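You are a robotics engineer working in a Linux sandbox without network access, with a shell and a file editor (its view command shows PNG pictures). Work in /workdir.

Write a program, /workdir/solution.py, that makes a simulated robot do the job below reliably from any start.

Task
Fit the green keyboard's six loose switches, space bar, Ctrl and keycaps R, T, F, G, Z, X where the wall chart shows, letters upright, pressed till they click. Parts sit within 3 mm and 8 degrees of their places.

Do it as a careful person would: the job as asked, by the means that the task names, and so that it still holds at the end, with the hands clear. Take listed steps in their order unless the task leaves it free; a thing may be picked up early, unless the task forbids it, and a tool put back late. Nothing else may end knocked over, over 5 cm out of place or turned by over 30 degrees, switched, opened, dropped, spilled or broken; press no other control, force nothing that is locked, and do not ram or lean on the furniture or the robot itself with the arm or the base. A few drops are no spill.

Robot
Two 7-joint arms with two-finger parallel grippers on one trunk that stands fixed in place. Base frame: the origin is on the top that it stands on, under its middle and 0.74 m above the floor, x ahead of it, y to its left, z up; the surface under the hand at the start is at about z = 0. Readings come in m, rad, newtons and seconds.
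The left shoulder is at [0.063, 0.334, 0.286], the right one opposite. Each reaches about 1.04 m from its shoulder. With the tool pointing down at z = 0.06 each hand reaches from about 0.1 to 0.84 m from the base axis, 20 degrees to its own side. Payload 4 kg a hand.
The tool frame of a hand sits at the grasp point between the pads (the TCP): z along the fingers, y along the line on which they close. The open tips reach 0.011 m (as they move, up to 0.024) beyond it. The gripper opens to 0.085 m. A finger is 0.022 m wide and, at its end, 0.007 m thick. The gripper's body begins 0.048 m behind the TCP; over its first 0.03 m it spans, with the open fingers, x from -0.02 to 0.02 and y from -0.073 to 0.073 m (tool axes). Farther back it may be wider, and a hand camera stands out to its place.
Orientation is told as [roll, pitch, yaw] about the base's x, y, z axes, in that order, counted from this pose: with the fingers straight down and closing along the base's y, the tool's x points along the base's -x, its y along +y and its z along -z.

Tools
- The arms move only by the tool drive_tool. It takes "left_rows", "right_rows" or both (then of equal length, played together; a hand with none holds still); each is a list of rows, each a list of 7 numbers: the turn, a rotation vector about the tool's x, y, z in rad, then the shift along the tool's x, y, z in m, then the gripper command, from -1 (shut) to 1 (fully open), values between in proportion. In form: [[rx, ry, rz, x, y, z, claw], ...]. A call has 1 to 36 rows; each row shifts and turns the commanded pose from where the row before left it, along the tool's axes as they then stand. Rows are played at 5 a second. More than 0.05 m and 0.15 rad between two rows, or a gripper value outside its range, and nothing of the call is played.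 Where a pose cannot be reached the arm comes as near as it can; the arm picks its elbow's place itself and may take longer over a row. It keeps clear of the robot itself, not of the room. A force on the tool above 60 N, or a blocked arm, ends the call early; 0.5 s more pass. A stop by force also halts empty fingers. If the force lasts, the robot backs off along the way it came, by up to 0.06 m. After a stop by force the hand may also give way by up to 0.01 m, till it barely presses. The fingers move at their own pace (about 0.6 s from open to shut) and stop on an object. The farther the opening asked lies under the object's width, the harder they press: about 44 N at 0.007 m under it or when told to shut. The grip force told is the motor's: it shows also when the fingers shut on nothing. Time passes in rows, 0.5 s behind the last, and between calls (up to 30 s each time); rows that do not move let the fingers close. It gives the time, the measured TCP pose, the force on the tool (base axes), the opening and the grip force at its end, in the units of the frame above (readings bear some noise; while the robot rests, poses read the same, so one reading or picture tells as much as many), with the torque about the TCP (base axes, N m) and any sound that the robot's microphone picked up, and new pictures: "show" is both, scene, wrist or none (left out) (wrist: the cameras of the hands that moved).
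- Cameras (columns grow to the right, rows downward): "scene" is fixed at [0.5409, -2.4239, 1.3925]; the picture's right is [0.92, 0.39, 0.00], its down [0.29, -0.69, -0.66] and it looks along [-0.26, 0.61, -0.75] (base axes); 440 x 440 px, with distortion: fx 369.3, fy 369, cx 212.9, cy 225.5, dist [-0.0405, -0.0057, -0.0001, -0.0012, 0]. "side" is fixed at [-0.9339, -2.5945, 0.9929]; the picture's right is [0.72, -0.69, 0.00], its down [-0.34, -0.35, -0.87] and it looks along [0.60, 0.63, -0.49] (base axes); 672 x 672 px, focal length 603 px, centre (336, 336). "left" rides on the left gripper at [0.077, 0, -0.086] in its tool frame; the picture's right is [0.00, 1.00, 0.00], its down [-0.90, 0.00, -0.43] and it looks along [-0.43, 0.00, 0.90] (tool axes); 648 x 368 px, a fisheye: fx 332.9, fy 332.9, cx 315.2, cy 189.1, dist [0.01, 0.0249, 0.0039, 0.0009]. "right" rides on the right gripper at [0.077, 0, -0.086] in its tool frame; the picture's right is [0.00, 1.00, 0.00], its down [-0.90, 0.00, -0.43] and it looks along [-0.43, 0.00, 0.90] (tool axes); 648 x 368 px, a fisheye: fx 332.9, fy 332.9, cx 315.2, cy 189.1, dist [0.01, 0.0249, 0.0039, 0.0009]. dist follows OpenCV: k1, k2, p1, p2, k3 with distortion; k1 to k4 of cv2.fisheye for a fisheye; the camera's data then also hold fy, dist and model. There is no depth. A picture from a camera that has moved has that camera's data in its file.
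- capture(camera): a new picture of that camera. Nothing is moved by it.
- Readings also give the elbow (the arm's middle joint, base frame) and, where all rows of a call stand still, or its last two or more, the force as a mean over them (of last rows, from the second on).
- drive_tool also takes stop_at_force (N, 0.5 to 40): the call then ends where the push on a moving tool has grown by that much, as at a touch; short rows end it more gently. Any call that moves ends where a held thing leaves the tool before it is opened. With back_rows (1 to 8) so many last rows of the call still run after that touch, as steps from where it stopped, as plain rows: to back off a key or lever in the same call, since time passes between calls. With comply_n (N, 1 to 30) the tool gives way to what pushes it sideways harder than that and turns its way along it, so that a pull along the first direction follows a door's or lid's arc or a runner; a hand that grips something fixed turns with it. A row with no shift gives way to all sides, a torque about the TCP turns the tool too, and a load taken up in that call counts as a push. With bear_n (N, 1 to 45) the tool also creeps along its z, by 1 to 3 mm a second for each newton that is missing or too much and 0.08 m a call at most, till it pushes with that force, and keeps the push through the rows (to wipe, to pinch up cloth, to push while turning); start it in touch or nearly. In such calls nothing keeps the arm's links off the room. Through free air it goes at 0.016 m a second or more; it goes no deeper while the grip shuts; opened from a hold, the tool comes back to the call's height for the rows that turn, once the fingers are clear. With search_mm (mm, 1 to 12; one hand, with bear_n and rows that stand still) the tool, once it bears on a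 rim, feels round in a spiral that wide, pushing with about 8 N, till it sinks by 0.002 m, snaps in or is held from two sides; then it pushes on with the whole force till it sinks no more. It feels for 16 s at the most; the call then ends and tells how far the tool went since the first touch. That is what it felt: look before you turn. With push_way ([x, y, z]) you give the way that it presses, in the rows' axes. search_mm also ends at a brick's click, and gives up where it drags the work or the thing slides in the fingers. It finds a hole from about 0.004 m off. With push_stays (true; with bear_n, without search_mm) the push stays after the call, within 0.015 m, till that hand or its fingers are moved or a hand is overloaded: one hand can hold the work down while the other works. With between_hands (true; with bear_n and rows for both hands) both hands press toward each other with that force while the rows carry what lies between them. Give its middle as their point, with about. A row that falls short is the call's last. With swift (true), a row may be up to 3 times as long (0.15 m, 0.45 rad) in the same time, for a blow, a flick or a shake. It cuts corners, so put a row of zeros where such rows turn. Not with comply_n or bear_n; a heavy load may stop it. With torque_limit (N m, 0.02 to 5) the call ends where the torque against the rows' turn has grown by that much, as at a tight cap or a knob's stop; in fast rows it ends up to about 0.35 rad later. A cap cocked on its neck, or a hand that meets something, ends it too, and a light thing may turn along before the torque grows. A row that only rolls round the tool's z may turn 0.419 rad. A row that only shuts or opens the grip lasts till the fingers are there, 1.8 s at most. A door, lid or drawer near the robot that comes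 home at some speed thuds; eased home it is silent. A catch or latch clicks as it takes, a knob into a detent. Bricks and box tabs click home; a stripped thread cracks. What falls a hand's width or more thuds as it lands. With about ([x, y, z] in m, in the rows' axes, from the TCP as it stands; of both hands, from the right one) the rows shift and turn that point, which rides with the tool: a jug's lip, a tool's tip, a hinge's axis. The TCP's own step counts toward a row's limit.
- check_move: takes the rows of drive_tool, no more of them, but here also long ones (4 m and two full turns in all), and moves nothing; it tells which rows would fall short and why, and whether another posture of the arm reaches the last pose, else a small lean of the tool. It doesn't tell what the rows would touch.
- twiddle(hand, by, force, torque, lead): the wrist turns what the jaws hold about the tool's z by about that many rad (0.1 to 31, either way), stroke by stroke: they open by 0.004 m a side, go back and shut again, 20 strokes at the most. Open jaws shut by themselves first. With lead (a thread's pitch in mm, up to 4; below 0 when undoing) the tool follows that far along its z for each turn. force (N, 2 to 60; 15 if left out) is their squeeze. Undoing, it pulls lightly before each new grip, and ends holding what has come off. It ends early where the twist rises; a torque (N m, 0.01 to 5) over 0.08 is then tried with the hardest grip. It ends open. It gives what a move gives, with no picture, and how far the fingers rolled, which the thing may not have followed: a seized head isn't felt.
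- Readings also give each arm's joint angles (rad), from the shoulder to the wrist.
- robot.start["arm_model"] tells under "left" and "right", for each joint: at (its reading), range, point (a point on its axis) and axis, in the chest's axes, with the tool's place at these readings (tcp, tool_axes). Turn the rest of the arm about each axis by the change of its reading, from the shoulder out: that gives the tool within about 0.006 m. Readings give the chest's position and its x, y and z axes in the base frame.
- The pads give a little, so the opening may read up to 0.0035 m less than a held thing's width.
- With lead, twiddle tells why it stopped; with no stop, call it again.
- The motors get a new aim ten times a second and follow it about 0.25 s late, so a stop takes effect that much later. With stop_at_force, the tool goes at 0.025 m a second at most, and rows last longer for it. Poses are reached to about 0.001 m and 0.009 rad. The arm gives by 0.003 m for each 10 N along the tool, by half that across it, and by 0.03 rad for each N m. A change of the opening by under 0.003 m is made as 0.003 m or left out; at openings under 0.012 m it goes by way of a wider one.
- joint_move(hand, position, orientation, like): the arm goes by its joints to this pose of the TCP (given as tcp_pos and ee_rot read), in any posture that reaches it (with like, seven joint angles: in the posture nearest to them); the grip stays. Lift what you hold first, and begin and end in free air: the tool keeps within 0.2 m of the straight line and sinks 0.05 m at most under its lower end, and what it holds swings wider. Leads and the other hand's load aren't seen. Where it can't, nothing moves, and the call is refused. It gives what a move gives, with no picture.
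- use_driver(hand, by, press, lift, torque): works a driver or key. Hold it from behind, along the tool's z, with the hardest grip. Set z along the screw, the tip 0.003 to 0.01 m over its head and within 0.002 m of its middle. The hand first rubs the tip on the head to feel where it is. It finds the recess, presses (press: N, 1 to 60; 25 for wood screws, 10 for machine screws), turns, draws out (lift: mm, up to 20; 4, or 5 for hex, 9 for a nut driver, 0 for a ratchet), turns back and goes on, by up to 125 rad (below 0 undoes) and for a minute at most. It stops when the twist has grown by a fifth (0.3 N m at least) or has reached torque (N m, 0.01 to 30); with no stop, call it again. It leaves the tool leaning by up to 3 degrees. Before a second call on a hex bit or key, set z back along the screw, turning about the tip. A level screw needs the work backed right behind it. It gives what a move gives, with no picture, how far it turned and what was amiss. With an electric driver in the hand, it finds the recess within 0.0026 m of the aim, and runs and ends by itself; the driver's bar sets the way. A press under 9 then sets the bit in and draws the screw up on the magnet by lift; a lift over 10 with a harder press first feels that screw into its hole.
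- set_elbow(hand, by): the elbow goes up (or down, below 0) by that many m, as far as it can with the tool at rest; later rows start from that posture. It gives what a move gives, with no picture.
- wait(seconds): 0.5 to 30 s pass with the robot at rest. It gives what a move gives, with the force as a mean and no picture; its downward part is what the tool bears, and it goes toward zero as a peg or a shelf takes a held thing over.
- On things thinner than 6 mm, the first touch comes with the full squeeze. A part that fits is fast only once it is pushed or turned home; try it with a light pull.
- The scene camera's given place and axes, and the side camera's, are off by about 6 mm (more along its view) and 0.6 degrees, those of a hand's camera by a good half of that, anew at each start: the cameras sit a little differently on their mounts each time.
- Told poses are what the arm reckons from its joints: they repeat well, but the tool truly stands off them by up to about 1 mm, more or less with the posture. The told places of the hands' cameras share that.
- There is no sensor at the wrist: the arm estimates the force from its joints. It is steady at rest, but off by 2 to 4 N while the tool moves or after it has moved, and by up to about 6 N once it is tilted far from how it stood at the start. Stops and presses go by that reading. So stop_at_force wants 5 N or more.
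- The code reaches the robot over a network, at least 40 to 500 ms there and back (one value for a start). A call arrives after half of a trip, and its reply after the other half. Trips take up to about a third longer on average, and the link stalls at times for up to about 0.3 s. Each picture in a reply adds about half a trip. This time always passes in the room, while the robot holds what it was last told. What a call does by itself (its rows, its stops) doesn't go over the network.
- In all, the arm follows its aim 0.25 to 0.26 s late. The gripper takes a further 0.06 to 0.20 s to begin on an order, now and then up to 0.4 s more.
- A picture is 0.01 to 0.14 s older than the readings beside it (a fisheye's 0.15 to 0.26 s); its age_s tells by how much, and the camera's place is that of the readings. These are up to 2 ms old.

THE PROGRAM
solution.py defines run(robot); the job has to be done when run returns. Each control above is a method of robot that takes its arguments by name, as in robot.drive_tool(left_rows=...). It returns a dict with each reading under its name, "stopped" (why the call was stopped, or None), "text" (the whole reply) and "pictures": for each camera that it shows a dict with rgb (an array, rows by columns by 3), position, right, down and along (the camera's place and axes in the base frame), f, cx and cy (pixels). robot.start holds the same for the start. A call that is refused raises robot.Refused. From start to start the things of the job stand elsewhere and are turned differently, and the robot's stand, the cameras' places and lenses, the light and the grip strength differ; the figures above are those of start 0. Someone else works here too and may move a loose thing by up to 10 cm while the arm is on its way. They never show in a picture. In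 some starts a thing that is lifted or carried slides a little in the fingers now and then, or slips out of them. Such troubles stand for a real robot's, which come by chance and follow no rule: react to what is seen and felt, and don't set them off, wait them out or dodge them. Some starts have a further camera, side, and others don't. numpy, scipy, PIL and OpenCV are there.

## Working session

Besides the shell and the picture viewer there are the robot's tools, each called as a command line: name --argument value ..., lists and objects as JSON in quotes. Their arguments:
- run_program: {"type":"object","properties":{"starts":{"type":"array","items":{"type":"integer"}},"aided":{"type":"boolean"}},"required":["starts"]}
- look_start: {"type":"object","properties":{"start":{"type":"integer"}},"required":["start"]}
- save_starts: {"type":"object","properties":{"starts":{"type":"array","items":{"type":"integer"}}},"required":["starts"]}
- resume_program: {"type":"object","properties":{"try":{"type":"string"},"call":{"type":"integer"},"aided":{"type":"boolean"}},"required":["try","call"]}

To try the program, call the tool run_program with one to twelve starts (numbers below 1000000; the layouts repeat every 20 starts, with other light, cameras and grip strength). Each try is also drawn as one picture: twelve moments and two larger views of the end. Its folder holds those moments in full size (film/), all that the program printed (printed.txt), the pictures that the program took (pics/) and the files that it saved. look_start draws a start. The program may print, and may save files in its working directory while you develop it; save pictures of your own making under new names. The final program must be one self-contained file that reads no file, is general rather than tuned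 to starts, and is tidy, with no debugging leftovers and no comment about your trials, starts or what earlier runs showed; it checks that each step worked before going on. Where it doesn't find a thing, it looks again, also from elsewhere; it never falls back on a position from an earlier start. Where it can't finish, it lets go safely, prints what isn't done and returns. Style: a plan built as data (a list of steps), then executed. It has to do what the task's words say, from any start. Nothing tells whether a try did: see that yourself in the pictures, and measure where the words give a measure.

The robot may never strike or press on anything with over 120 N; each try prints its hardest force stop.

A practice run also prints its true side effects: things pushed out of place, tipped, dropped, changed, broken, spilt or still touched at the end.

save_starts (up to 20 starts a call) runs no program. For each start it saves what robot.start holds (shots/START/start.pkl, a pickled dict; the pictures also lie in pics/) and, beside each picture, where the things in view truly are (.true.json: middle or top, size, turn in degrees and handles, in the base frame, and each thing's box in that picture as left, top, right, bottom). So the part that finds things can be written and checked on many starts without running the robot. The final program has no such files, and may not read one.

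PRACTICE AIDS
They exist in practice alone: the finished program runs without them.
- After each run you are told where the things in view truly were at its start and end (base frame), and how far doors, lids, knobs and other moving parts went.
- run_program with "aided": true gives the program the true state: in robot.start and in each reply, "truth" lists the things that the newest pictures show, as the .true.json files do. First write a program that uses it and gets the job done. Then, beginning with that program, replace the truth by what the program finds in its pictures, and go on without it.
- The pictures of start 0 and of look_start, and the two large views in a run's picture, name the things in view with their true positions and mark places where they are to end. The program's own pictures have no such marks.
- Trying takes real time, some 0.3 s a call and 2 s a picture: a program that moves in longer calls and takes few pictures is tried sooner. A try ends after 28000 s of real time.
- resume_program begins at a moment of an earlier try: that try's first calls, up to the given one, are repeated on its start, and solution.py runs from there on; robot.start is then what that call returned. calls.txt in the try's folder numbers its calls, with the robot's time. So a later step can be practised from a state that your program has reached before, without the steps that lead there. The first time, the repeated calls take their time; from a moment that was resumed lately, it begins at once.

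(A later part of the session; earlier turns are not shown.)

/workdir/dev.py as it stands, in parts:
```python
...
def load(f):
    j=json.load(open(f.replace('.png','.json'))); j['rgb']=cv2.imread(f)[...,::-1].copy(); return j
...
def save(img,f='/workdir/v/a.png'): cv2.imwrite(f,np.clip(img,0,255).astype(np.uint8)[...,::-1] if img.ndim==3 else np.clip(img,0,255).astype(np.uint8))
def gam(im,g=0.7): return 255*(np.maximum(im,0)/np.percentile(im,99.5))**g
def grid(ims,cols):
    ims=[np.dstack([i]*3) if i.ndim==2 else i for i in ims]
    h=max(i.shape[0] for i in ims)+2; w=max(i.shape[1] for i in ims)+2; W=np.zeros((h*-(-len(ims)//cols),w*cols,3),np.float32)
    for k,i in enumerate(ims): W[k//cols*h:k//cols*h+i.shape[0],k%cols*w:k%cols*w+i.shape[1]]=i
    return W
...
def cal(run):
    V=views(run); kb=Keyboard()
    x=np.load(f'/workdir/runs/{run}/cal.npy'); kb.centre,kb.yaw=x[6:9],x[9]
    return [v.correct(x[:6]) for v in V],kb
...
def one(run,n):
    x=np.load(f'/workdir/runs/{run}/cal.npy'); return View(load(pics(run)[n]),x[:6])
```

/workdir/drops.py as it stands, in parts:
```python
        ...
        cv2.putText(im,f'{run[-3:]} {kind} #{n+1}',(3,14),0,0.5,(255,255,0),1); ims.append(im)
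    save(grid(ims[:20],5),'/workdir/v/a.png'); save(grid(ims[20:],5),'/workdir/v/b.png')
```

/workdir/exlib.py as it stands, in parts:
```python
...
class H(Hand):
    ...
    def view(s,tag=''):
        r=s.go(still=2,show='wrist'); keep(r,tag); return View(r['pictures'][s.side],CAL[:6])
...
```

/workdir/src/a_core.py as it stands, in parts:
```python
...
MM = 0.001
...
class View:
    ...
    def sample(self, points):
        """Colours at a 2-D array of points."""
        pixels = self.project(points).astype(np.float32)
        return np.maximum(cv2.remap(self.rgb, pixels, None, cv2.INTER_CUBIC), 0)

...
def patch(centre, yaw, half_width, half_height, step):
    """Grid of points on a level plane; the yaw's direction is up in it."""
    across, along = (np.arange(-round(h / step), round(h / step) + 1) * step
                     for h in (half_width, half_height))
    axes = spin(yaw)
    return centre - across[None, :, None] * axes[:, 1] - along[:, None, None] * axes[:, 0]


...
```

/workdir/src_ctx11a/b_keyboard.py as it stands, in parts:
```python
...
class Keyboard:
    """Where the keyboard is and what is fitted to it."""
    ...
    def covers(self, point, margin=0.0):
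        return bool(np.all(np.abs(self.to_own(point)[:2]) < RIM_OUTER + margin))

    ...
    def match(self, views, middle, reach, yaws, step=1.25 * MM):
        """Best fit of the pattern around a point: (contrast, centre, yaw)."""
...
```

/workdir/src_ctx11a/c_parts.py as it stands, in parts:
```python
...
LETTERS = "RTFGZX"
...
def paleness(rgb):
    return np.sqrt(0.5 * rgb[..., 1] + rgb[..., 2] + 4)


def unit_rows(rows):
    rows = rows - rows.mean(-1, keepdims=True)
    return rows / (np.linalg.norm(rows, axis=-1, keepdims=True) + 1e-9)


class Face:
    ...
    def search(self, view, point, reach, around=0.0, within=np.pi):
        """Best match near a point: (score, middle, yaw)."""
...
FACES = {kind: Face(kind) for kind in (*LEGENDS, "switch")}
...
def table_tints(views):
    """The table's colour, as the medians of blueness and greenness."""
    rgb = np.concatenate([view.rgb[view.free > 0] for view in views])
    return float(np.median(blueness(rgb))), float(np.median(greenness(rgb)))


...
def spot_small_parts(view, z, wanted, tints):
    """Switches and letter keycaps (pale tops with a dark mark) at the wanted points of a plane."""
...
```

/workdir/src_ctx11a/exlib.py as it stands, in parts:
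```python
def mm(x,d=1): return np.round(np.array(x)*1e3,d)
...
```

```bash
cd /workdir; cat src/e_grasps.py src/e_strays.py; cat src/exlib.py
```

```text
# ---------------------------------------------------------------- grasps

PAD_HALF = 11 * MM
# A finger's underside: how far out from the pad's face, how far up from the tip.
FINGER = np.array([(0, 0), (3.6, 0), (7.3, 0), (7.3, 3), (7.3, 6), (10, 6), (13, 6), (13, 12)]) * MM
JAW_PLAY = 1.8 * MM
CAGE_DEPTH = 1.8 * MM
ENOUGH_ROOM = 0.8 * MM                       # between the fingers and anything else
LEANS = (-0.45, 0.85)                        # most that the hand leans near the table, to the camera's side and back


@dataclass
class Box:
    """Something that the fingers have to keep clear of."""
    top: np.ndarray
    yaw: float
    half: tuple

    def clearance(self, points):
        own = (points - self.top) @ spin(self.yaw)
        return np.maximum((np.abs(own[..., :2]) - self.half).max(-1), own[..., 2] + 0.7 * MM)

    def covers(self, points, margin=MM):
        return np.all(np.abs((points - self.top) @ spin(self.yaw))[..., :2] < np.add(self.half, margin), -1)


def part_box(part):
    stem = (STEM - HOUSING) * UP if part.kind in COLOURS else 0
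    return [Box(part.top, part.yaw, SHAPES[part.kind].foot), Box(part.top + stem, part.yaw, (2 * MM, 2 * MM))]


def tray_boxes(tray):
    """A tray's floor and its four walls."""
    length, width = SHAPES["tray"].foot
    wall = 2 * MM
    return [Box(at_height(tray.top, TRAY_FLOOR), tray.yaw, (length, width))] + [
        Box(tray.top + spin(tray.yaw) @ np.multiply(side, shift), tray.yaw, half) for side in (-1, 1)
        for shift, half in (([length + wall, 0, 0], (wall, width + 2 * wall)),
                            ([0, width + wall, 0], (length + 2 * wall, wall)))]


def facing_wall(tray, point):
    """The way from a tray's middle to the wall that faces a point."""
    length, width = SHAPES["tray"].top
    walls = np.array([[length, 0, 0], [-length, 0, 0], [0, width, 0], [0, -width, 0]]) @ spin(tray.yaw).T
    return max(walls, key=lambda wall: (point - tray.top - wall) @ wall / np.linalg.norm(wall))


def keyboard_boxes(keyboard, point, reach=0.06):
    """The keyboard's plate and rim, and what is fitted to it near a point."""
    def box(place, height, half):
        return Box(keyboard.to_base(at_height(place, height)), keyboard.yaw, half)

    middle, half = (RIM_OUTER + RIM_INNER) / 2, (RIM_OUTER - RIM_INNER) / 2
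    boxes = [box((0, 0), 0, RIM_OUTER)]
    for side in (-1, 1):
        boxes += [box((side * middle[0], 0), RIM, (half[0], RIM_OUTER[1])),
                  box((0, side * middle[1]), RIM, (RIM_OUTER[0], half[1]))]
    for name in set(KEYS) - keyboard.sockets:
        if name in keyboard.caps:
            boxes.append(box(KEYS[name], CAP_TOP, SHAPES.get(name, KEYCAP).foot))
        elif apart(keyboard.key(name), point) < reach:
            boxes += [box(KEYS[name], HOUSING, SWITCH.foot), box(KEYS[name], STEM, (2 * MM, 2 * MM))]
    return boxes


def ground(points, boxes, margin=MM):
    """Height of the highest box under each point; 0 is the table."""
    height = np.zeros(points.shape[:-1])
    for box in boxes:
        height = np.maximum(height, box.covers(points, margin) * box.top[2])
    return height


def least_clearance(points, boxes):
    return min(box.clearance(points).min() for box in boxes)


def body_clearance(part, boxes):
    shape = SHAPES[part.kind]
    ring = outline(*shape.foot, 9)[0] @ spin(part.yaw).T
    return least_clearance(part.top + ring - (shape.height - 3 * MM) * UP, boxes)


@dataclass
class Grasp:
    tip: np.ndarray
    turn: np.ndarray
    top: np.ndarray                          # of the part
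    width: float                             # of the part between the jaws
    opening: float                           # on the way in

    def clearance(self, boxes):
        own = np.array([[x, side * (self.opening / 2 + out), -up] for x in np.linspace(-PAD_HALF, PAD_HALF, 11)
                        for side in (-1, 1) for out, up in FINGER])
        return least_clearance(self.tip + own @ attitude(*self.turn).T, boxes)

    def shifted(self, way):
        return replace(self, tip=self.tip + way, top=self.top + way)


def width_across(part, yaw):
    """The part's width between jaws at a yaw that is square to it."""
    return 2 * SHAPES[part.kind].foot[int(abs(np.cos(yaw - part.yaw)) > 0.7)]


def rolled_grasp(part, yaw, roll, depth, offset):
    """A grasp from above with the higher finger `depth` down the part's side."""
    width, axes = width_across(part, yaw), attitude(yaw, 0, roll)
    rise = width * abs(np.sin(roll))
    slant = (depth + rise) * np.tan(roll)
    tip = part.top + axes @ [offset, -slant / 2, depth + rise / 2]
    opening = width * np.cos(roll) + abs(slant) + 2 * JAW_PLAY
    return Grasp(tip, np.array([yaw, 0, roll]), part.top, width, opening)


def plan_grasp(part, yaws, boxes):
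    """The best grasp on an upright part from straight above; each yaw comes with a cost."""
    options = []
    for (yaw, cost), depth, offset in product(yaws, SHAPES[part.kind].grip, np.array([0, 2.5, -2.5, 5, -5]) * MM):
        grasp = rolled_grasp(part, yaw, 0.0, depth, offset)
        room = min(grasp.clearance(boxes), 1.2 * MM)
        options.append((room > ENOUGH_ROOM, (4 * room + 0.8 * depth - 0.15 * abs(offset)) / MM - cost, grasp))
    return max(options, key=lambda option: option[:2])[2]


def plan_drag(part, yaws, boxes, square):
    """How to cage a part by its top edges and draw it off a wall, turning it to the yaw `square`.

    Gives the grasp on the way in and the deeper one that then has room; None if there is no such way.
    """
    def room(grasp, most=1.2 * MM):
        return min(grasp.clearance(boxes), most) / MM

    turn, options = wrap(square - part.yaw, np.pi / 2), []
    for (yaw, cost), side in product(yaws, (-1, 1)):
        fit, roll, offset = max(
            (4 * room(rolled_grasp(part, yaw, roll, CAGE_DEPTH, offset)) - 0.25 * abs(offset) / MM - 3 * abs(roll),
             roll, offset) for roll in side * np.array([0, 0.07, 0.12, 0.17]) for offset in np.arange(-4, 5) * 2.5 * MM)
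        entry = rolled_grasp(part, yaw, roll, CAGE_DEPTH, offset)
        for way in np.arange(15) * MM:
            moved = replace(part, top=part.top - side * way * spin(yaw + turn)[:, 1], yaw=part.yaw + turn)
            if room(entry) < -0.5 or way and body_clearance(moved, boxes) < 0:
                break
            for depth in SHAPES[part.kind].grip:
                grasp = rolled_grasp(moved, yaw + turn, 0.0, depth, np.clip(offset, -5 * MM, 5 * MM))
                grasp.opening = entry.opening - 3 * MM
                if grasp.clearance(boxes) > ENOUGH_ROOM + 0.4 * MM:
                    merit = fit + 2 * room(grasp, 3 * MM) + (0.8 * depth - 0.05 * way) / MM - 0.5 * cost
                    options.append((merit, (entry, grasp)))
    return max(options, key=lambda option: option[0], default=(0, None))[1]


def leaned_tip(point, yaw, lean):
    """Where the fingertips go to take a part off the table with the hand leaning about the closing line."""
    side = np.sign(lean)
    corner = at_height(point, 1.8 * MM) + side * 4 * MM * spin(yaw)[:, 0]
    return corner + side * PAD_HALF * attitude(yaw, lean)[:, 0]


def plan_fetch(part, least_lean):
    """The least leaning grasp that the arm can reach on a part very near its shoulder or very far from it."""
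    quarters = (1, 3) if part.kind == "Space" else range(4)
    yaws = [wrap(part.yaw + quarter * np.pi / 2) - turns for quarter in quarters for turns in (0, 2 * np.pi)]
    for lean, yaw in product(sorted(np.linspace(*LEANS, 28), key=abs), yaws):
        tip, turn, width = leaned_tip(part.top, yaw, lean), np.array([yaw, lean, 0]), width_across(part, yaw)
        if least_lean < abs(lean) and within_reach(tip, turn):
            return Grasp(tip, turn, part.top, width, width + 12 * MM)
    raise Trouble(f"the {part.kind} is out of reach")


def plan_salvage(lump, boxes, favoured):
    """A wide grasp from above on a part that lies anyhow, as deep as its surroundings allow."""
    options = []
    for askew in np.arange(-5 * np.pi / 2, np.pi, np.pi / 12):
        yaw, width = lump.yaw + askew, 2 * np.abs([np.sin(askew), np.cos(askew)]) @ lump.half
        if width > 34 * MM or not within_reach(lump.top, yaw):
            continue
        cost = 5 * MM * abs(wrap(askew, np.pi / 2)) + 0.5 * MM * abs(yaw - favoured)
        for spare, offset in product(np.array([6, 10, 16]) * MM, np.arange(-9, 10, 3) * MM):
            middle, half = lump.top + offset * spin(yaw)[:, 0], (width + spare) / 2
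            swept = patch(middle, yaw, half + FINGER[:, 0].max(), PAD_HALF, MM)
            out = np.abs((swept - middle) @ spin(yaw)[:, 1])
            under = ground(swept, boxes) - np.where(out > half + 7.3 * MM, 6 * MM, 0)
            lowest = under[out > width / 2 - 2 * MM].max() + 1.2 * MM
            merit = min(lump.top[2] - lowest, 8 * MM) + 0.2 * spare - 0.25 * abs(offset) - cost
            options.append((merit, Grasp(at_height(middle, lowest), full_turn(yaw), lump.top, width, width + spare)))
    if not options:
        raise Trouble("the part lies out of reach")
    return max(options, key=lambda option: option[0])[1]


# ---------------------------------------------------------------- fallen parts

@dataclass
class Lump(Part):
    """Something that may be a part lying anyhow, with the half sizes of its outline."""
    half: tuple = ()


def relief(views, middle, half_width, half_height):
    """Points on the edges that several views show around a place, each at the height at which they agree on it."""
    levels, coarse = np.arange(-3, 52, 1.5) * MM, patch(at_height(middle, 15 * MM), 0, half_width, half_height, 4.8 * MM)
    shades = [np.dstack([np.log(view.rgb.sum(-1) + 20), 1.3 * blueness(cv2.GaussianBlur(view.rgb, (0, 0), 1) + 4)])
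              for view in views]
    inner = [cv2.erode(view.free, np.ones((9, 9), np.uint8)) for view in views]

    def enlarge(grid):
        return cv2.resize(np.float32(grid), None, fx=8, fy=8)[4:-4, 4:-4]

    def dot(a, b):
        return cv2.GaussianBlur(np.einsum("ijk,ijk->ij", a, b), (0, 0), 2)

    def slopes(k, points):
        pixels = enlarge(views[k].project(points))
        shade = cv2.GaussianBlur(cv2.remap(shades[k], pixels, None, cv2.INTER_LINEAR), (0, 0), 1)
        return (np.dstack([cv2.Sobel(shade, -1, x, 1 - x, scale=1 / 8) for x in (0, 1)]),
                cv2.remap(inner[k], pixels, None, cv2.INTER_NEAREST))

    cloud = []
    for k, view in enumerate(views):
        own, seen = slopes(k, coarse)
        beside = [j for j, other in enumerate(views) if j != k and apart(other.place, view.place) < 0.085]
        energy, agreement = dot(own, own) + 3e-4, np.zeros((len(levels), *seen.shape), np.float32)
        for z, total in zip(levels, agreement):
            others = [slopes(j, view.on_level(coarse, z)) for j in beside]
            total += sum(2 * shown * dot(own, other) / (energy + dot(other, other)) for other, shown in others)
            total /= np.maximum(sum(shown for _, shown in others), 2)
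        slope = np.linalg.norm(own, axis=-1)
        edge = (seen > 0) & (slope > 0.02) & (slope > 0.85 * ndimage.maximum_filter(slope, 5))
        agreement = agreement[:, edge]
        best, level = agreement.max(0), levels[agreement.argmax(0)]
        rival = np.where(np.abs(levels[:, None] - level) > 7 * MM, agreement, 0).max(0)
        cloud.append(view.on_level(enlarge(coarse)[edge], level[:, None])[(best > 0.64) & (best > rival + 0.06)])
    return np.concatenate(cloud)


def raised_marks(cloud, points, boxes):
    """The points of a cloud that cluster a little above the boxes, and the cells of a level grid that hold any."""
    height = cloud[:, 2] - ground(cloud, boxes, 3.5 * MM)
    cloud = cloud[(height > 4 * MM) & (height < 24 * MM)]
    cloud = cloud[KDTree(cloud).query_ball_point(cloud, 1.5 * MM, return_length=True) >= 7]
    cells = (points[0, 0] - cloud)[:, :2] / MM
    return cloud, np.float32(np.histogram2d(*cells.T, [np.arange(size + 1) - 0.5 for size in points.shape[:2]])[0] > 0)


def colour_marks(views, points, boxes, tints):
    """Those cells of a level grid over the table that have another colour than it in every view."""
    shown = np.array([view.shows(points) for view in views])
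    colours = np.array([cv2.GaussianBlur(view.sample(points), (0, 0), 1) for view in views])
    odd = np.maximum(blueness(colours) - tints[0], greenness(colours) - tints[1]) > 0.22
    odd = np.all(odd | ~shown, 0) & (shown.sum(0) >= 2) & (ground(points, boxes, 2 * MM) == 0)
    return cv2.morphologyEx(np.float32(odd), cv2.MORPH_OPEN, np.ones((5, 5), np.uint8))


def is_green(views, lump, tints):
    rgb, seen = mosaic(views, patch(lump.top, lump.yaw, lump.half[1], 3 * MM, MM))
    return seen.any() and np.median(greenness(rgb[seen])) > tints[1] + 0.2


def find_lumps(views, middle, kind, boxes, tints):
    """What several views show around a place that may be a fallen part of a kind."""
    def weigh(marks, kernels):
        return np.array([cv2.filter2D(marks, -1, np.float32(kernel), borderType=cv2.BORDER_CONSTANT)
                         for kernel in kernels])

    points = patch(at_height(middle, 7 * MM), 0, 0.11, 0.085, MM)
    cloud, edges = raised_marks(relief(views, middle, 0.11, 0.085), points, boxes)
    colour = colour_marks(views, points, boxes, tints)
    edges *= (ground(points, boxes, 15 * MM) > 0) | (ndimage.maximum_filter(colour, 11) > 0)
    half, yaws = np.array((KEYCAP if kind in COLOURS else SHAPES[kind]).foot), np.radians(np.arange(0, 180, 4))
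    grid = patch(0 * UP, 0, half[1] + 5 * MM, half[1] + 5 * MM, MM)
    beyond = np.array([(np.abs(grid @ spin(yaw))[..., :2] - half).max(-1) / MM + 0.5 for yaw in yaws])
    windows = [window / window.sum() for window in beyond[:None if kind == "Space" else 1] < 1]
    score = weigh(np.maximum(0.5 * colour, cv2.dilate(edges, np.ones((3, 3), np.uint8))), windows).max(0)
    score = cv2.GaussianBlur(score, (0, 0), 1.5)
    peaks = (score == ndimage.maximum_filter(score, 15)) & Box(middle, 0, (0.07, 0.095)).covers(points)
    if kind != "Space":                      # what goes on into the next window is something longer
        score = score - 0.8 * cv2.dilate(score, np.uint8(np.abs(np.hypot(*np.mgrid[-20:21, -20:21]) - 19) < 0.7))
    rims = np.exp(-(beyond / 1.2) ** 2) + 0.35 * (beyond < -1) - 0.5 * ((beyond > 2) & (beyond < 4.5))
    fits = weigh(cv2.GaussianBlur(edges, (0, 0), 0.8), rims) + 0.4 * weigh(colour, np.clip(1 - beyond, 0, 1))
    lumps = []
    for row, column in np.argwhere(peaks & (score > 0.15)):
        near = np.linalg.norm(points - points[row, column], axis=-1) < 7 * MM
        turn, cell = np.unravel_index(fits[:, near].argmax(), (len(yaws), near.sum()))
        window = Box(points[near][cell], yaws[turn], half)
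        heights = cloud[window.covers(cloud), 2]
        z = np.percentile(heights, 80) if len(heights) > 20 else ground(window.top, boxes) + KEYCAP.height
        lumps.append(Lump(kind, at_height(window.top, z), window.yaw, float(score[row, column]), half))
    return [lump for lump in lumps if kind != "Space" or is_green(views, lump, tints)]
def mm(x,d=1): return np.round(np.array(x)*1e3,d)
LOG=[]
def note(*a):
    LOG.append(f'#{PICS[0]} '+' '.join(map(str,a))); open('log.txt','w').write('\n'.join(LOG)+'\n')
PICS=[-1]
_look=Arm.look
def _counted(self,rows=()):
    v=_look(self,rows); PICS[0]+=1; return v
Arm.look=_counted
TRACE=[]
def trace(arm):
    if arm.side!='right': return
    odd=[l[:200] for l in arm.reply['text'].splitlines() if not l.startswith(('right joints','head','left','right_','chest','time','heard','picture'))]
    TRACE.append(f"{arm.reply['time']} #{PICS[0]} tip {mm(arm.tip)} turn {np.round(arm.turn,2)} el {np.round(arm.read('elbow'),2)} q {np.round(arm.read('joint angles'),2)} w {mm(arm.opening)} {odd or ''}")
    if len(TRACE)%10==0 or odd: open('trace.txt','w').write('\n'.join(TRACE)+'\n')
def T(job,near,r=0.035):
    return [(t['name'][:5],mm(t['centre'],0).tolist(),t.get('yaw'),t.get('tilt')) for t in job.arm.reply.get('truth',[]) if t.get('tilt') is not None and apart(t['centre'],near)<r]

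def SELECT(job,g): return g
def CHECKS(c): return c
def DROP(job): pass
def MISPLACE(job,tip,yaw): return tip,yaw
def MAY_NUDGE(job): return True
import pickle
SCANS=[]
def STRAYS(job):
    return [(t['name'][:5],mm(t['centre'],0).tolist(),t.get('tilt')) for t in job.arm.reply.get('truth',[]) if t.get('tilt') is not None and ('key switch' in t['name'] or ' keycap' in t['name'] or 'space' in t['name'])
            and all(apart(t['centre'],p.top)>0.006 for p in job.loose) and not any(apart(t['centre'],job.keyboard.key(n))<0.004 and t['centre'][2]<0.0295 for n in set(KEYS)-job.keyboard.sockets)]
def SAVE_SCAN(job,middle,views,boxes):
    SCANS.append(dict(kind=job.errand.kind,middle=middle,pics=list(range(PICS[0]-len(views)+1,PICS[0]+1)),boxes=[(b.top,b.yaw,b.half) for b in boxes],tints=job.tints,truth=STRAYS(job)))
    pickle.dump(SCANS,open('scans.pkl','wb'))
```

```bash
cd /workdir; for s in 166 175; do echo "#### $s"; awk '/ == /{p=index($0,"== G G")>0} p' runs/031_start$s/log.txt | sed 's/np.float64//g' | grep -v " change " | cut -c1-200 | head -40; done; grep -c "kb lost" runs/031_*/log.txt
```

```text
#### 166
#78 == G G 0 931.5
#79  seen G ('G', 0.92)
#79  pick G turn 0.0 clear -0.9 [ 0.   0.  -3.2]
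#79  drag [-90.   0.   4.] clear [1.3 3. ] [ 0.1 -0.  -2.4] [-4.   0.1  0. ] [ 0.   0.  -4.2]
#80   in [ 0.2  0.6 -0.3] [ 0.4 -0.2  0.2] -1.1
#80   in2 [ 0.5 -0.5  0.6] 16.9 [-0.1  0.7 -2.9]
#80   shut [ 0.5 -0.6  0.5] 16.1 17.5
#81   kb lost 0.24 [  0.8 -18.7   0. ]
#83 kb 0.29931524 [271.7  42.   14. ] 0.03999999999999938 [-0.4 -1.5 -4.4 -3.9 -3.6  0.2]
#84   kb lost 0.24 [  0.8 -18.7   0. ]
#86 kb 0.306568 [271.7  42.   14. ] 0.03999999999999938 [-0.4 -1.5 -4.4 -3.9 -3.6  0.2]
#86 TROUBLE the keyboard cannot be measured [300.8  42.7 143.7] 
#86   down [ 0.7 -0.2 -0.2] True
#86 == G G 1 1004.4
#93  lumps [412. 145.  13.] [([412.0, 144.0, 14.0], 0.95), ([412.0, 144.0, 14.0], 0.69), ([361.0, 72.0, 11.0], 0.2)] []
#94   upright? [412.3 144.4  13.6] ('G', 0.92) []
#95  seen G ('G', 0.91)
#95  pick G turn -90.0 clear 2.1 [ 0.   0.  -4.2]
#96   in [ 0.1 -0.  -0.4] [-0.3  0.4  0.7] -2.1
#96   shut [-0.2  0.4  0.7] 16.1 18.3
#97   kb 0.24 [-0.4 -0.2]
#97   hold [ 0.2 -0.4 -4.9] [ 0.   0.  -4.9] 0.72 0.0
#98   hold [ 0.2 -0.4 -4.9] [ 0.1 -0.  -4.9] 0.76 0.029
#98   set [-0.1  0.2 -0.6] -0.8
#99   kb 0.29 [-0.4  0.1]
#99   on key ('G', 0.92, [-0.1, -0.0], -0.7)
#99   press heard: snap [(16.4, 2.5), (16.1, 8.8), (15.1, 11.7)]
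#### 175
#100 == G G 0 1313.1
#101  seen G ('G', 0.91)
#101  pick G turn -0.0 clear -0.9 [ 0.   0.  -4.2]
#101  drag [-90.   0.   4.] clear [1.3 3.9] [ 0.1 -0.  -2.4] [-5.   0.4  0. ] [ 0.   0.  -4.2]
#102   in [ 0.5 -0.5 -0.9] [-0.4 -0.2  0.1] 0.1
#102   in2 [-0.5 -0.5  0.6] 16.8 [1.3 0.  0.5]
#102   shut [-0.4 -0.6  0.5] 16.0 17.9
#103   kb lost 0.24 [  2.1 -18.7   0. ]
#105 kb 0.2960741 [274.4  38.4  13.2] 0.03999999999999938 [ 2.7 -1.2  3.9 -4.4 -2.9  6. ]
#106   kb lost 0.24 [ -0.4 -18.8   0. ]
#108 kb 0.29385668 [274.4  38.4  13.2] 0.03999999999999938 [ 2.7 -1.2  3.9 -4.4 -2.9  6. ]
#108 TROUBLE the keyboard cannot be measured [304.8  39.7 143.1] 
#108   down [ 0.1 -0.2  1.7] True
#108 == G G 1 1390.9
#115  lumps [419. 160.  13.] [([419.0, 159.0, 12.0], 0.96), ([419.0, 159.0, 12.0], 0.71)] []
#116   upright? [419.  158.8  13.6] ('G', 0.9) []
#117  seen G ('G', 0.92)
#117  pick G turn -90.0 clear 2.3 [ 0.   0.  -4.2]
#118   in [ 0.  -0.5 -1. ] [-0.5 -0.3  0.4] 1.0
#118   shut [-0.4 -0.2 -0.6] 16.0 18.6
#119   kb lost 0.25 [ -0.4 -18.8   0. ]
#121 kb 0.2909027 [274.4  38.4  13.2] 0.03999999999999938 [ 2.7 -1.2  3.9 -4.4 -2.9  6. ]
#122   kb lost 0.23 [ -0.4 -18.8   0. ]
#122 TROUBLE the right arm stopped: stopped in row 6 (right hand): the held thing left the tool; the commanded pose is now the measured one [285.1  25.7  99.2] 
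#122 == G G 2 1463.5
#129  lumps [285.  26.  99.] [] []
#136  lumps [405.  26.  99.] [([377.0, 42.0, 14.0], 0.87), ([381.0, 51.0, 9.0], 0.52)] []
#137   upright? [376.5  42.4   9.6] ('G', 0.82) []
#138  seen G ('G', 0.82)
#138  pick G turn 0.0 clear 1.5 [-2.3 -1.  -4.2]
#139 TROUBLE the G is no longer where it was [377.3  44.7  40. ] 
#139 == G G 3 1524.0
#140  seen G ('G', 0.82)
#140  pick G turn -0.0 clear 1.8 [-2.4 -0.8 -4.2]
#141 TROUBLE the G is no longer where it was [377.3  44.7  39.5] 
#141 == G G 4 1530.3
#142  seen G ('G', 0.84)
#142  pick G turn -180.0 clear 1.4 [-2.4 -0.7 -4.2]
#143 TROUBLE the G is no longer where it was [377.   45.   39.5] 
#153 == G G 5 1671.2
runs/031_start166/log.txt:2
runs/031_start167/log.txt:0
runs/031_start168/log.txt:0
runs/031_start169/log.txt:1
runs/031_start170/log.txt:0
runs/031_start171/log.txt:1
runs/031_start172/log.txt:1
runs/031_start173/log.txt:0
runs/031_start174/log.txt:1
runs/031_start175/log.txt:4
runs/031_start176/log.txt:1
runs/031_start177/log.txt:0
```

```bash
cd /workdir; cat dev.py | head -70; awk '/ == /{p=index($0,"== G G")>0} p' runs/031_start175/log.txt | sed 's/np.float64//g' | grep -v " change " | cut -c1-200 | sed -n 40,100p; ls runs/031_start175 runs/031_start175/pics | head -20
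```

```text
import sys,glob,json,cv2,numpy as np,importlib
np.set_printoptions(precision=2,suppress=True,linewidth=160)
for f in sorted(glob.glob('/workdir/src/[a-h]_*.py')): exec(compile(open(f).read(),f,'exec'))
exec(open("/workdir/src/exlib.py").read())
def note(*a): print(*a)
def load(f):
    j=json.load(open(f.replace('.png','.json'))); j['rgb']=cv2.imread(f)[...,::-1].copy(); return j
def pics(run): return [f for f in sorted(glob.glob(f'/workdir/runs/{run}/pics/*_right.png'),key=lambda f:int(f.split('/')[-1].split('_')[0])) if '/000_' not in f]
def views(run,err=np.zeros(6)): return [View(load(f),err) for f in pics(run)]
def save(img,f='/workdir/v/a.png'): cv2.imwrite(f,np.clip(img,0,255).astype(np.uint8)[...,::-1] if img.ndim==3 else np.clip(img,0,255).astype(np.uint8))
def gam(im,g=0.7): return 255*(np.maximum(im,0)/np.percentile(im,99.5))**g
def grid(ims,cols):
    ims=[np.dstack([i]*3) if i.ndim==2 else i for i in ims]
    h=max(i.shape[0] for i in ims)+2; w=max(i.shape[1] for i in ims)+2; W=np.zeros((h*-(-len(ims)//cols),w*cols,3),np.float32)
    for k,i in enumerate(ims): W[k//cols*h:k//cols*h+i.shape[0],k%cols*w:k%cols*w+i.shape[1]]=i
    return W
def truth(layout):
    T={}
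    for f in glob.glob(f'/workdir/shots/{layout%20}/pics/*.true.json'):
        for t in json.load(open(f))['things']: T[(t['name'],tuple(t['centre']))]=t
    return list(T.values())
def cal(run):
    V=views(run); kb=Keyboard()
    x=np.load(f'/workdir/runs/{run}/cal.npy'); kb.centre,kb.yaw=x[6:9],x[9]
    return [v.correct(x[:6]) for v in V],kb
def inhand(v,half=0.016,step=0.0001): return v.sample(patch(v.tip+0.003*UP,v.yaw,half,half,step))
def one(run,n):
    x=np.load(f'/workdir/runs/{run}/cal.npy'); return View(load(pics(run)[n]),x[:6])
#153 == G G 5 1671.2
#154  seen G ('G', 0.84)
#154  pick G turn 0.0 clear 1.8 [-2.4 -0.8 -4.2]
#155   in [ 0.1 -0.4 -0.7] [-1.   1.2 -3.4] 8.4
#155 TROUBLE something is in the fingers' way [375.3  44.7   8.1] 
#155 == G G 6 1701.2
#162  lumps [377.  44.  10.] [([377.0, 48.0, 14.0], 0.84), ([383.0, 51.0, 9.0], 0.58)] []
#163   upright? [376.8  47.6   9.6] None []
#163  salvage [376.8  47.6  14. ] 1.66 [8.2 8.2] [376.8  47.6   1.2] []
#165   grab [ 0.9 -0.   0.3] [-85.   0.   0.] 32.3 22.2 True
#165   down [ 0.3 -0.1 -0.3] True
#166   lump [ 376.4 -155.6    6. ] 1.62 0.9 None
#166   upright? [ 375.8 -155.5    9.6] ('G', 0.83) []
#167   grab [-0.1 -0.  -0.2] [-87.   0.   0.] 32.0 16.0 True
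#167   down [ 0.5  0.2 -0.1] True
#167   grab [ 0.2  0.2 -0.2] [-42.  49.   0.] 28.0 16.0 True
#167   down [0.7 0.5 0.4] True
#168   lump [ 371.8 -161.3    6. ] 0.79 5.7 None
#168   upright? [ 371.3 -161.     9.6] None []
#168   grab [ 0.2 -0.1  0.2] [-135.    0.    0.] 32.0 17.5 True
#168   down [-0.   0.6 -0.1] True
#168   grab [-0.1  0.3  1. ] [-42.  49.   0.] 28.0 7.0 False
#168 TROUBLE the jaws closed on nothing [ 373.5 -153.5   11.1] 
#168 == G G 7 1960.3
#174  lumps [ 376. -155.    2.] [([334.0, -80.0, 14.0], 0.2)] []
#179  lumps [ 496. -155.    2.] [([334.0, -80.0, 14.0], 0.2)] []
#186  lumps [ 256. -155.    2.] [([263.0, -151.0, 9.0], 0.95), ([263.0, -151.0, 9.0], 0.83), ([334.0, -80.0, 14.0], 0.2)] []
#187  salvage [ 263.  -151.4    9. ] 2.93 [8.2 8.2] [ 263.  -151.4    1.2] []
#189   grab [-0.   0.3 -0.2] [-102.    0.    0.] 32.3 16.0 True
#189   down [0.1 0.5 0.3] True
#190   lump [ 369.5 -162.4    6. ] 0.83 1.2 None
#190   upright? [ 369.  -162.3    9.6] ('G', 0.94) []
#191  seen G ('G', 0.93)
#191  pick G turn -90.0 clear 6.1 [ 0.   0.  -4.2]
#192   in [ 0.1 -0.4 -0.7] [0.1 0.4 0.4] 0.2
#192   shut [ 0.3  0.4 -0.6] 16.0 17.4
#193   kb 0.24 [ 0.6 -0.1]
#193   hold [-0.3 -0.4 -3.6] [-1.5  0.  -3.6] 0.7 0.061
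#194   hold [-0.3 -0.4 -3.6] [-1.4 -0.  -3.6] 0.55 0.13
#195   hold [-0.3 -0.4 -3.6] [-1.1  0.  -3.6] 0.43 -0.122
#195   set [-0.8 -0.1 -0.1] -0.2
#196   kb 0.28 [-0.6  0.4]
#196   on key ('G', 0.91, [0.2, 0.1], -4.2)
#196   press heard: snap [(16.2, 5.6), (16.0, 10.3), (15.1, 13.5)]
#197   kb 0.24 [0.8 0.7]
#197   on key ('red', 0.88, [-0.8, -0.2], -0.6)
#198   kb 0.23 [0.  0.1]
#198   on key ('red', 0.89, [-0.8, -0.0], -0.6)
#199   kb 0.24 [ 0.2 -0.2]
#199   on key ('red', 0.88, [-0.7, -0.0], -0.1)
#200   kb 0.24 [-0.2  0.2]
#200   on key ('red', 0.88, [-0.7, 0.1], 0.2)
#201   kb 0.26 [ 0.2 -0.1]
#201   on key ('brown', 0.89, [-0.8, 0.4], -0.5)
#202   kb 0.27 [-0.2 -0.2]
#202   on key ('brown', 0.88, [-0.6, -0.2], -0.4)
#203   kb 0.32 [-0.3 -1. ]
#203   on key ('Space', 0.81, [-0.8, 0.3], -0.6)
#204   kb 0.25 [-1.3 -0.2]
#204   on key ('Ctrl', 0.83, [-0.3, -0.2], -0.7)
#205   kb 0.28 [0.6 0.9]
runs/031_start175:
cal.npy
calls.txt
film
film.png
log.txt
pics
printed.txt
scans.pkl
solution.py
trace.txt

runs/031_start175/pics:
000_left.json
000_left.png
000_right.json
000_right.png
000_scene.json
000_scene.png
000_side.json
```

```bash
cd /workdir; cat > /tmp/v1.py <<'E'
from dev import *
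ims=[]
for n in (103,137,139,155,163,166):
    v=one('031_start175',n); ims.append(gam(v.rgb))
save(grid(ims,2))
ims=[]
for n,p in ((137,[376.5,42.4,9.6]),(139,[376.5,42.4,9.6]),(142,[376.5,42.4,9.6]),(163,[376.8,47.6,9.6]),(166,[375.8,-155.5,9.6]),(190,[369,-162.3,9.6])):
    v=one('031_start175',n); ims.append(gam(v.sample(patch(np.array(p)*MM,0,0.025,0.025,0.00015))))
save(grid(ims,3),'/workdir/v/b.png')
E
python /tmp/v1.py 2>&1 | tail -3 || true; PYTHONPATH=/workdir python /tmp/v1.py
```

```text
Traceback (most recent call last):
  File "/tmp/v1.py", line 1, in <module>
    from dev import *
  File "/workdir/dev.py", line 1, in <module>
    import sys,glob,json,cv2,numpy as np,importlib
ModuleNotFoundError: No module named 'cv2'
```

View /workdir/v/a.png

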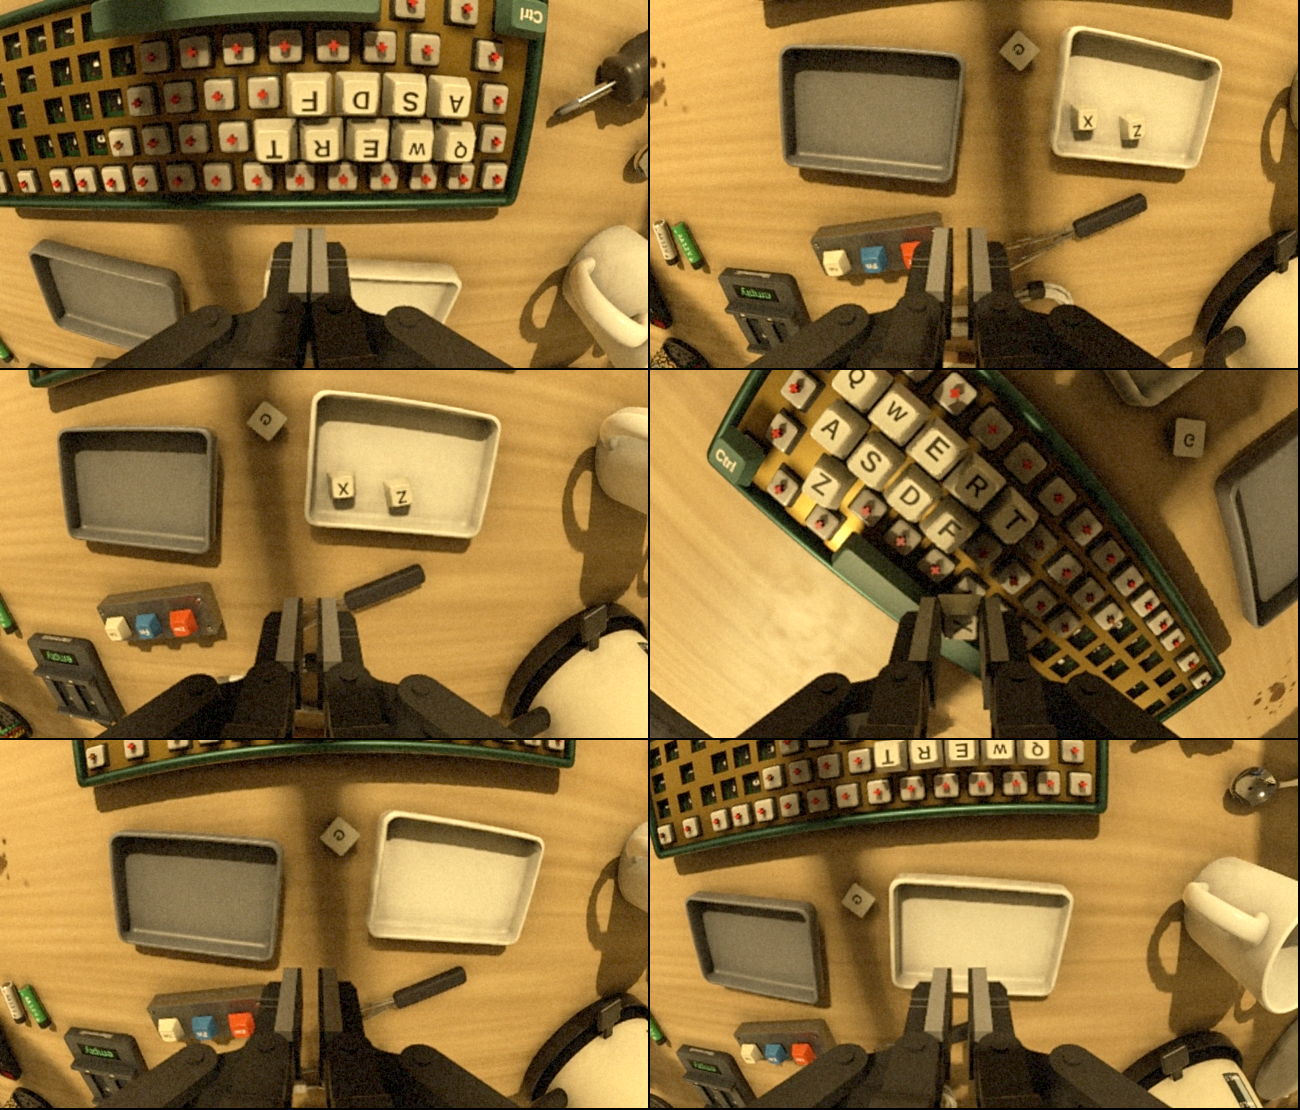

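View /workdir/v/b.png

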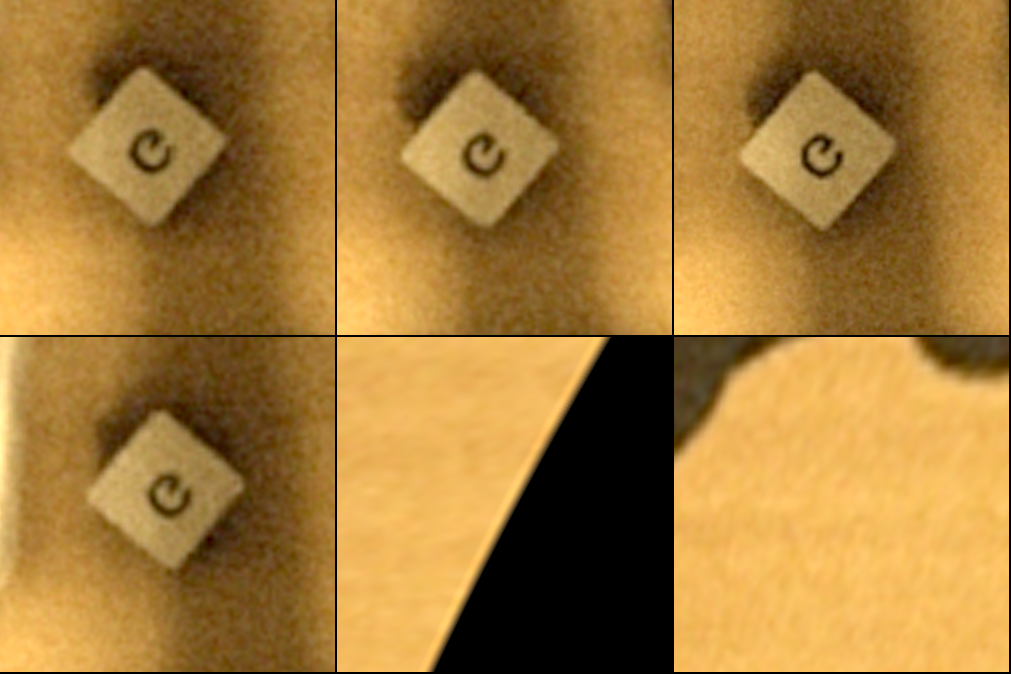

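```bash
cd /workdir; cat > /tmp/v2.py <<'E'
from dev import *
import re
def mirrored(face,view,point,reach=3*MM):
    grid = patch(point, 0, face.radius + reach, face.radius + reach, face.STEP)[:, ::-1]
    windows = np.lib.stride_tricks.sliding_window_view(paleness(view.sample(np.ascontiguousarray(grid))), face.disc.shape)
    return float((unit_rows(windows[:, :, face.disc]) @ face.turned.T).max())
for n in (137,139,142):
    v=one('031_start175',n); p=np.array([376.5,42.4,9.6])*MM
    print(n,FACES['G'].search(v,p,4*MM)[0],mirrored(FACES['G'],v,p,4*MM))
# upright letters
for run in ('031_start175','031_start166','031_start170'):
    V,kb=cal(run)
    for v in V[1:5]:
        for p in spot_small_parts(v,14*MM,lambda q: not kb.covers(q),table_tints(V[1:5])):
            if p.kind in LETTERS: print(p.kind, round(FACES[p.kind].search(v,p.top,3*MM)[0],2), round(mirrored(FACES[p.kind],v,p.top),2),end=' | ')
    print()
for run,ns in (('031_start175',(103,106,119)),('031_start166',(81,84))):
    x=np.load(f'/workdir/runs/{run}/cal.npy'); kb=Keyboard(); kb.centre,kb.yaw=x[6:9],x[9]
    kb.sockets-= {'0','-','=','Back','O','Home'}; kb.caps|={'Space','Ctrl','R','T','F'}
    for n in ns:
        v=one(run,n)
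        a=kb.match([v],kb.centre,0.11,[kb.yaw]); b=kb.match([v],kb.centre,0.005,[kb.yaw])
        print(run,n,mm(v.tip),round(v.yaw,2),round(a[0],3),mm(a[1]-kb.centre),round(b[0],3),mm(b[1]-kb.centre))
E
PYTHONPATH=/workdir python /tmp/v2.py; grep -A3 "kb lost" runs/031_start{169,171,172,174,176}/log.txt | cut -c1-150
```

```text
runs/031_start169/log.txt:#63   kb lost 0.24 [  0.8 -18.7   0. ]
runs/031_start169/log.txt-#65 kb 0.30927077 [275.6  38.5  13.9] 0.03999999999999938 [ 1.2  0.6  5.3  1.3 -3.6  3.5]
runs/031_start169/log.txt-#66   kb 0.23 [-0.3 -0.1]
runs/031_start169/log.txt-#66   hold [ 0.  -0.3 -4.4] [ 0.1 -0.3 -4.4] 0.76 0.142
--
runs/031_start171/log.txt:#66   kb lost 0.24 [  0.7 -18.7   0. ]
runs/031_start171/log.txt-#68 kb 0.27868205 [224.4 140.6  13.9] 0.03999999999999938 [-1.9  0.7  1.  -1.8  4.8  1.1]
runs/031_start171/log.txt-#69   kb 0.23 [ 0.1 -0.1]
runs/031_start171/log.txt-#69   hold [ 0.3  0.1 -5. ] [ 0.3 -0.  -5. ] 0.79 0.07
--
runs/031_start172/log.txt:#70   kb lost 0.22 [  0.9 -18.7   0. ]
runs/031_start172/log.txt-#72 kb 0.27771527 [226.3  88.2  13.8] 0.03999999999999938 [ 3.7 -1.9  4.7 -1.9  2.9 -0.1]
runs/031_start172/log.txt-#73   kb 0.21 [0.  0.2]
runs/031_start172/log.txt-#73   hold [ 0.4  0.1 -4.2] [ 1.6  0.2 -4.2] 0.52 0.059
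--
runs/031_start174/log.txt:#67   kb lost 0.24 [  0.8 -18.7   0. ]
runs/031_start174/log.txt-#69 kb 0.29173666 [274.3  39.7  13.6] 0.03999999999999938 [ 2.5 -0.5  1.6 -6.4 -6.5  2.1]
runs/031_start174/log.txt-#70   kb 0.23 [-0.  -0.2]
runs/031_start174/log.txt-#70   hold [ 0.  -0.2 -4.2] [ 1.2  0.  -4.2] 0.75 0.062
--
runs/031_start176/log.txt:#68   kb lost 0.24 [  0.8 -18.7   0. ]
runs/031_start176/log.txt-#68 off turn [-0.011 -0.004 -0.005]
runs/031_start176/log.txt-#70 kb 0.29204515 [226.3  89.4  14. ] 0.03999999999999938 [ 0.4 -0.8 -5.8 -6.5  2.1  1.5]
runs/031_start176/log.txt-#71   kb 0.23 [ 0.7 -0.3]Traceback (most recent call last):
  File "/tmp/v2.py", line 1, in <module>
    from dev import *
  File "/workdir/dev.py", line 1, in <module>
    import sys,glob,json,cv2,numpy as np,importlib
ModuleNotFoundError: No module named 'cv2'
```

```bash
cd /workdir; python /tmp/v2.py
```

```text
137 0.8536123633384705 0.9354017972946167
139 0.8604917526245117 0.9478949904441833
142 0.8121992349624634 0.9102886915206909
G 0.9 0.8 | Z 0.94 0.65 | X 0.96 0.94 | R 0.94 0.85 | T 0.92 0.92 | F 0.95 0.54 | 
X 0.9 0.9 | F 0.9 0.69 | G 0.9 0.79 | Z 0.94 0.64 | X 0.96 0.94 | R 0.93 0.84 | T 0.96 0.93 | F 0.94 0.65 | 
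R 0.84 0.81 | G 0.94 0.86 | Z 0.94 0.72 | X 0.95 0.93 | R 0.94 0.87 | T 0.93 0.92 | F 0.94 0.58 | 
031_start175 103 [325.7  93.8  48.1] 0.05 0.293 [-2.4 -1.4  0. ] 0.293 [-2.4 -1.4  0. ]
031_start175 106 [273.9  18.2  39.4] -1.53 0.247 [ -0.3 -20.    0. ] 0.233 [-1.2 -1.3  0. ]
031_start175 119 [473.6 159.1  49.8] -0.01 0.019 [99.3 99.7  0. ] 0.0 [4.8 5.2 0. ]
031_start166 81 [272.2  19.6  41.1] -1.53 0.239 [ -1.6 -17.6   0. ] 0.234 [-2.6  1.1  0. ]
031_start166 84 [272.4  19.   40.7] -1.52 0.243 [-2.6  1.1  0. ] 0.243 [-2.6  1.1  0. ]
```

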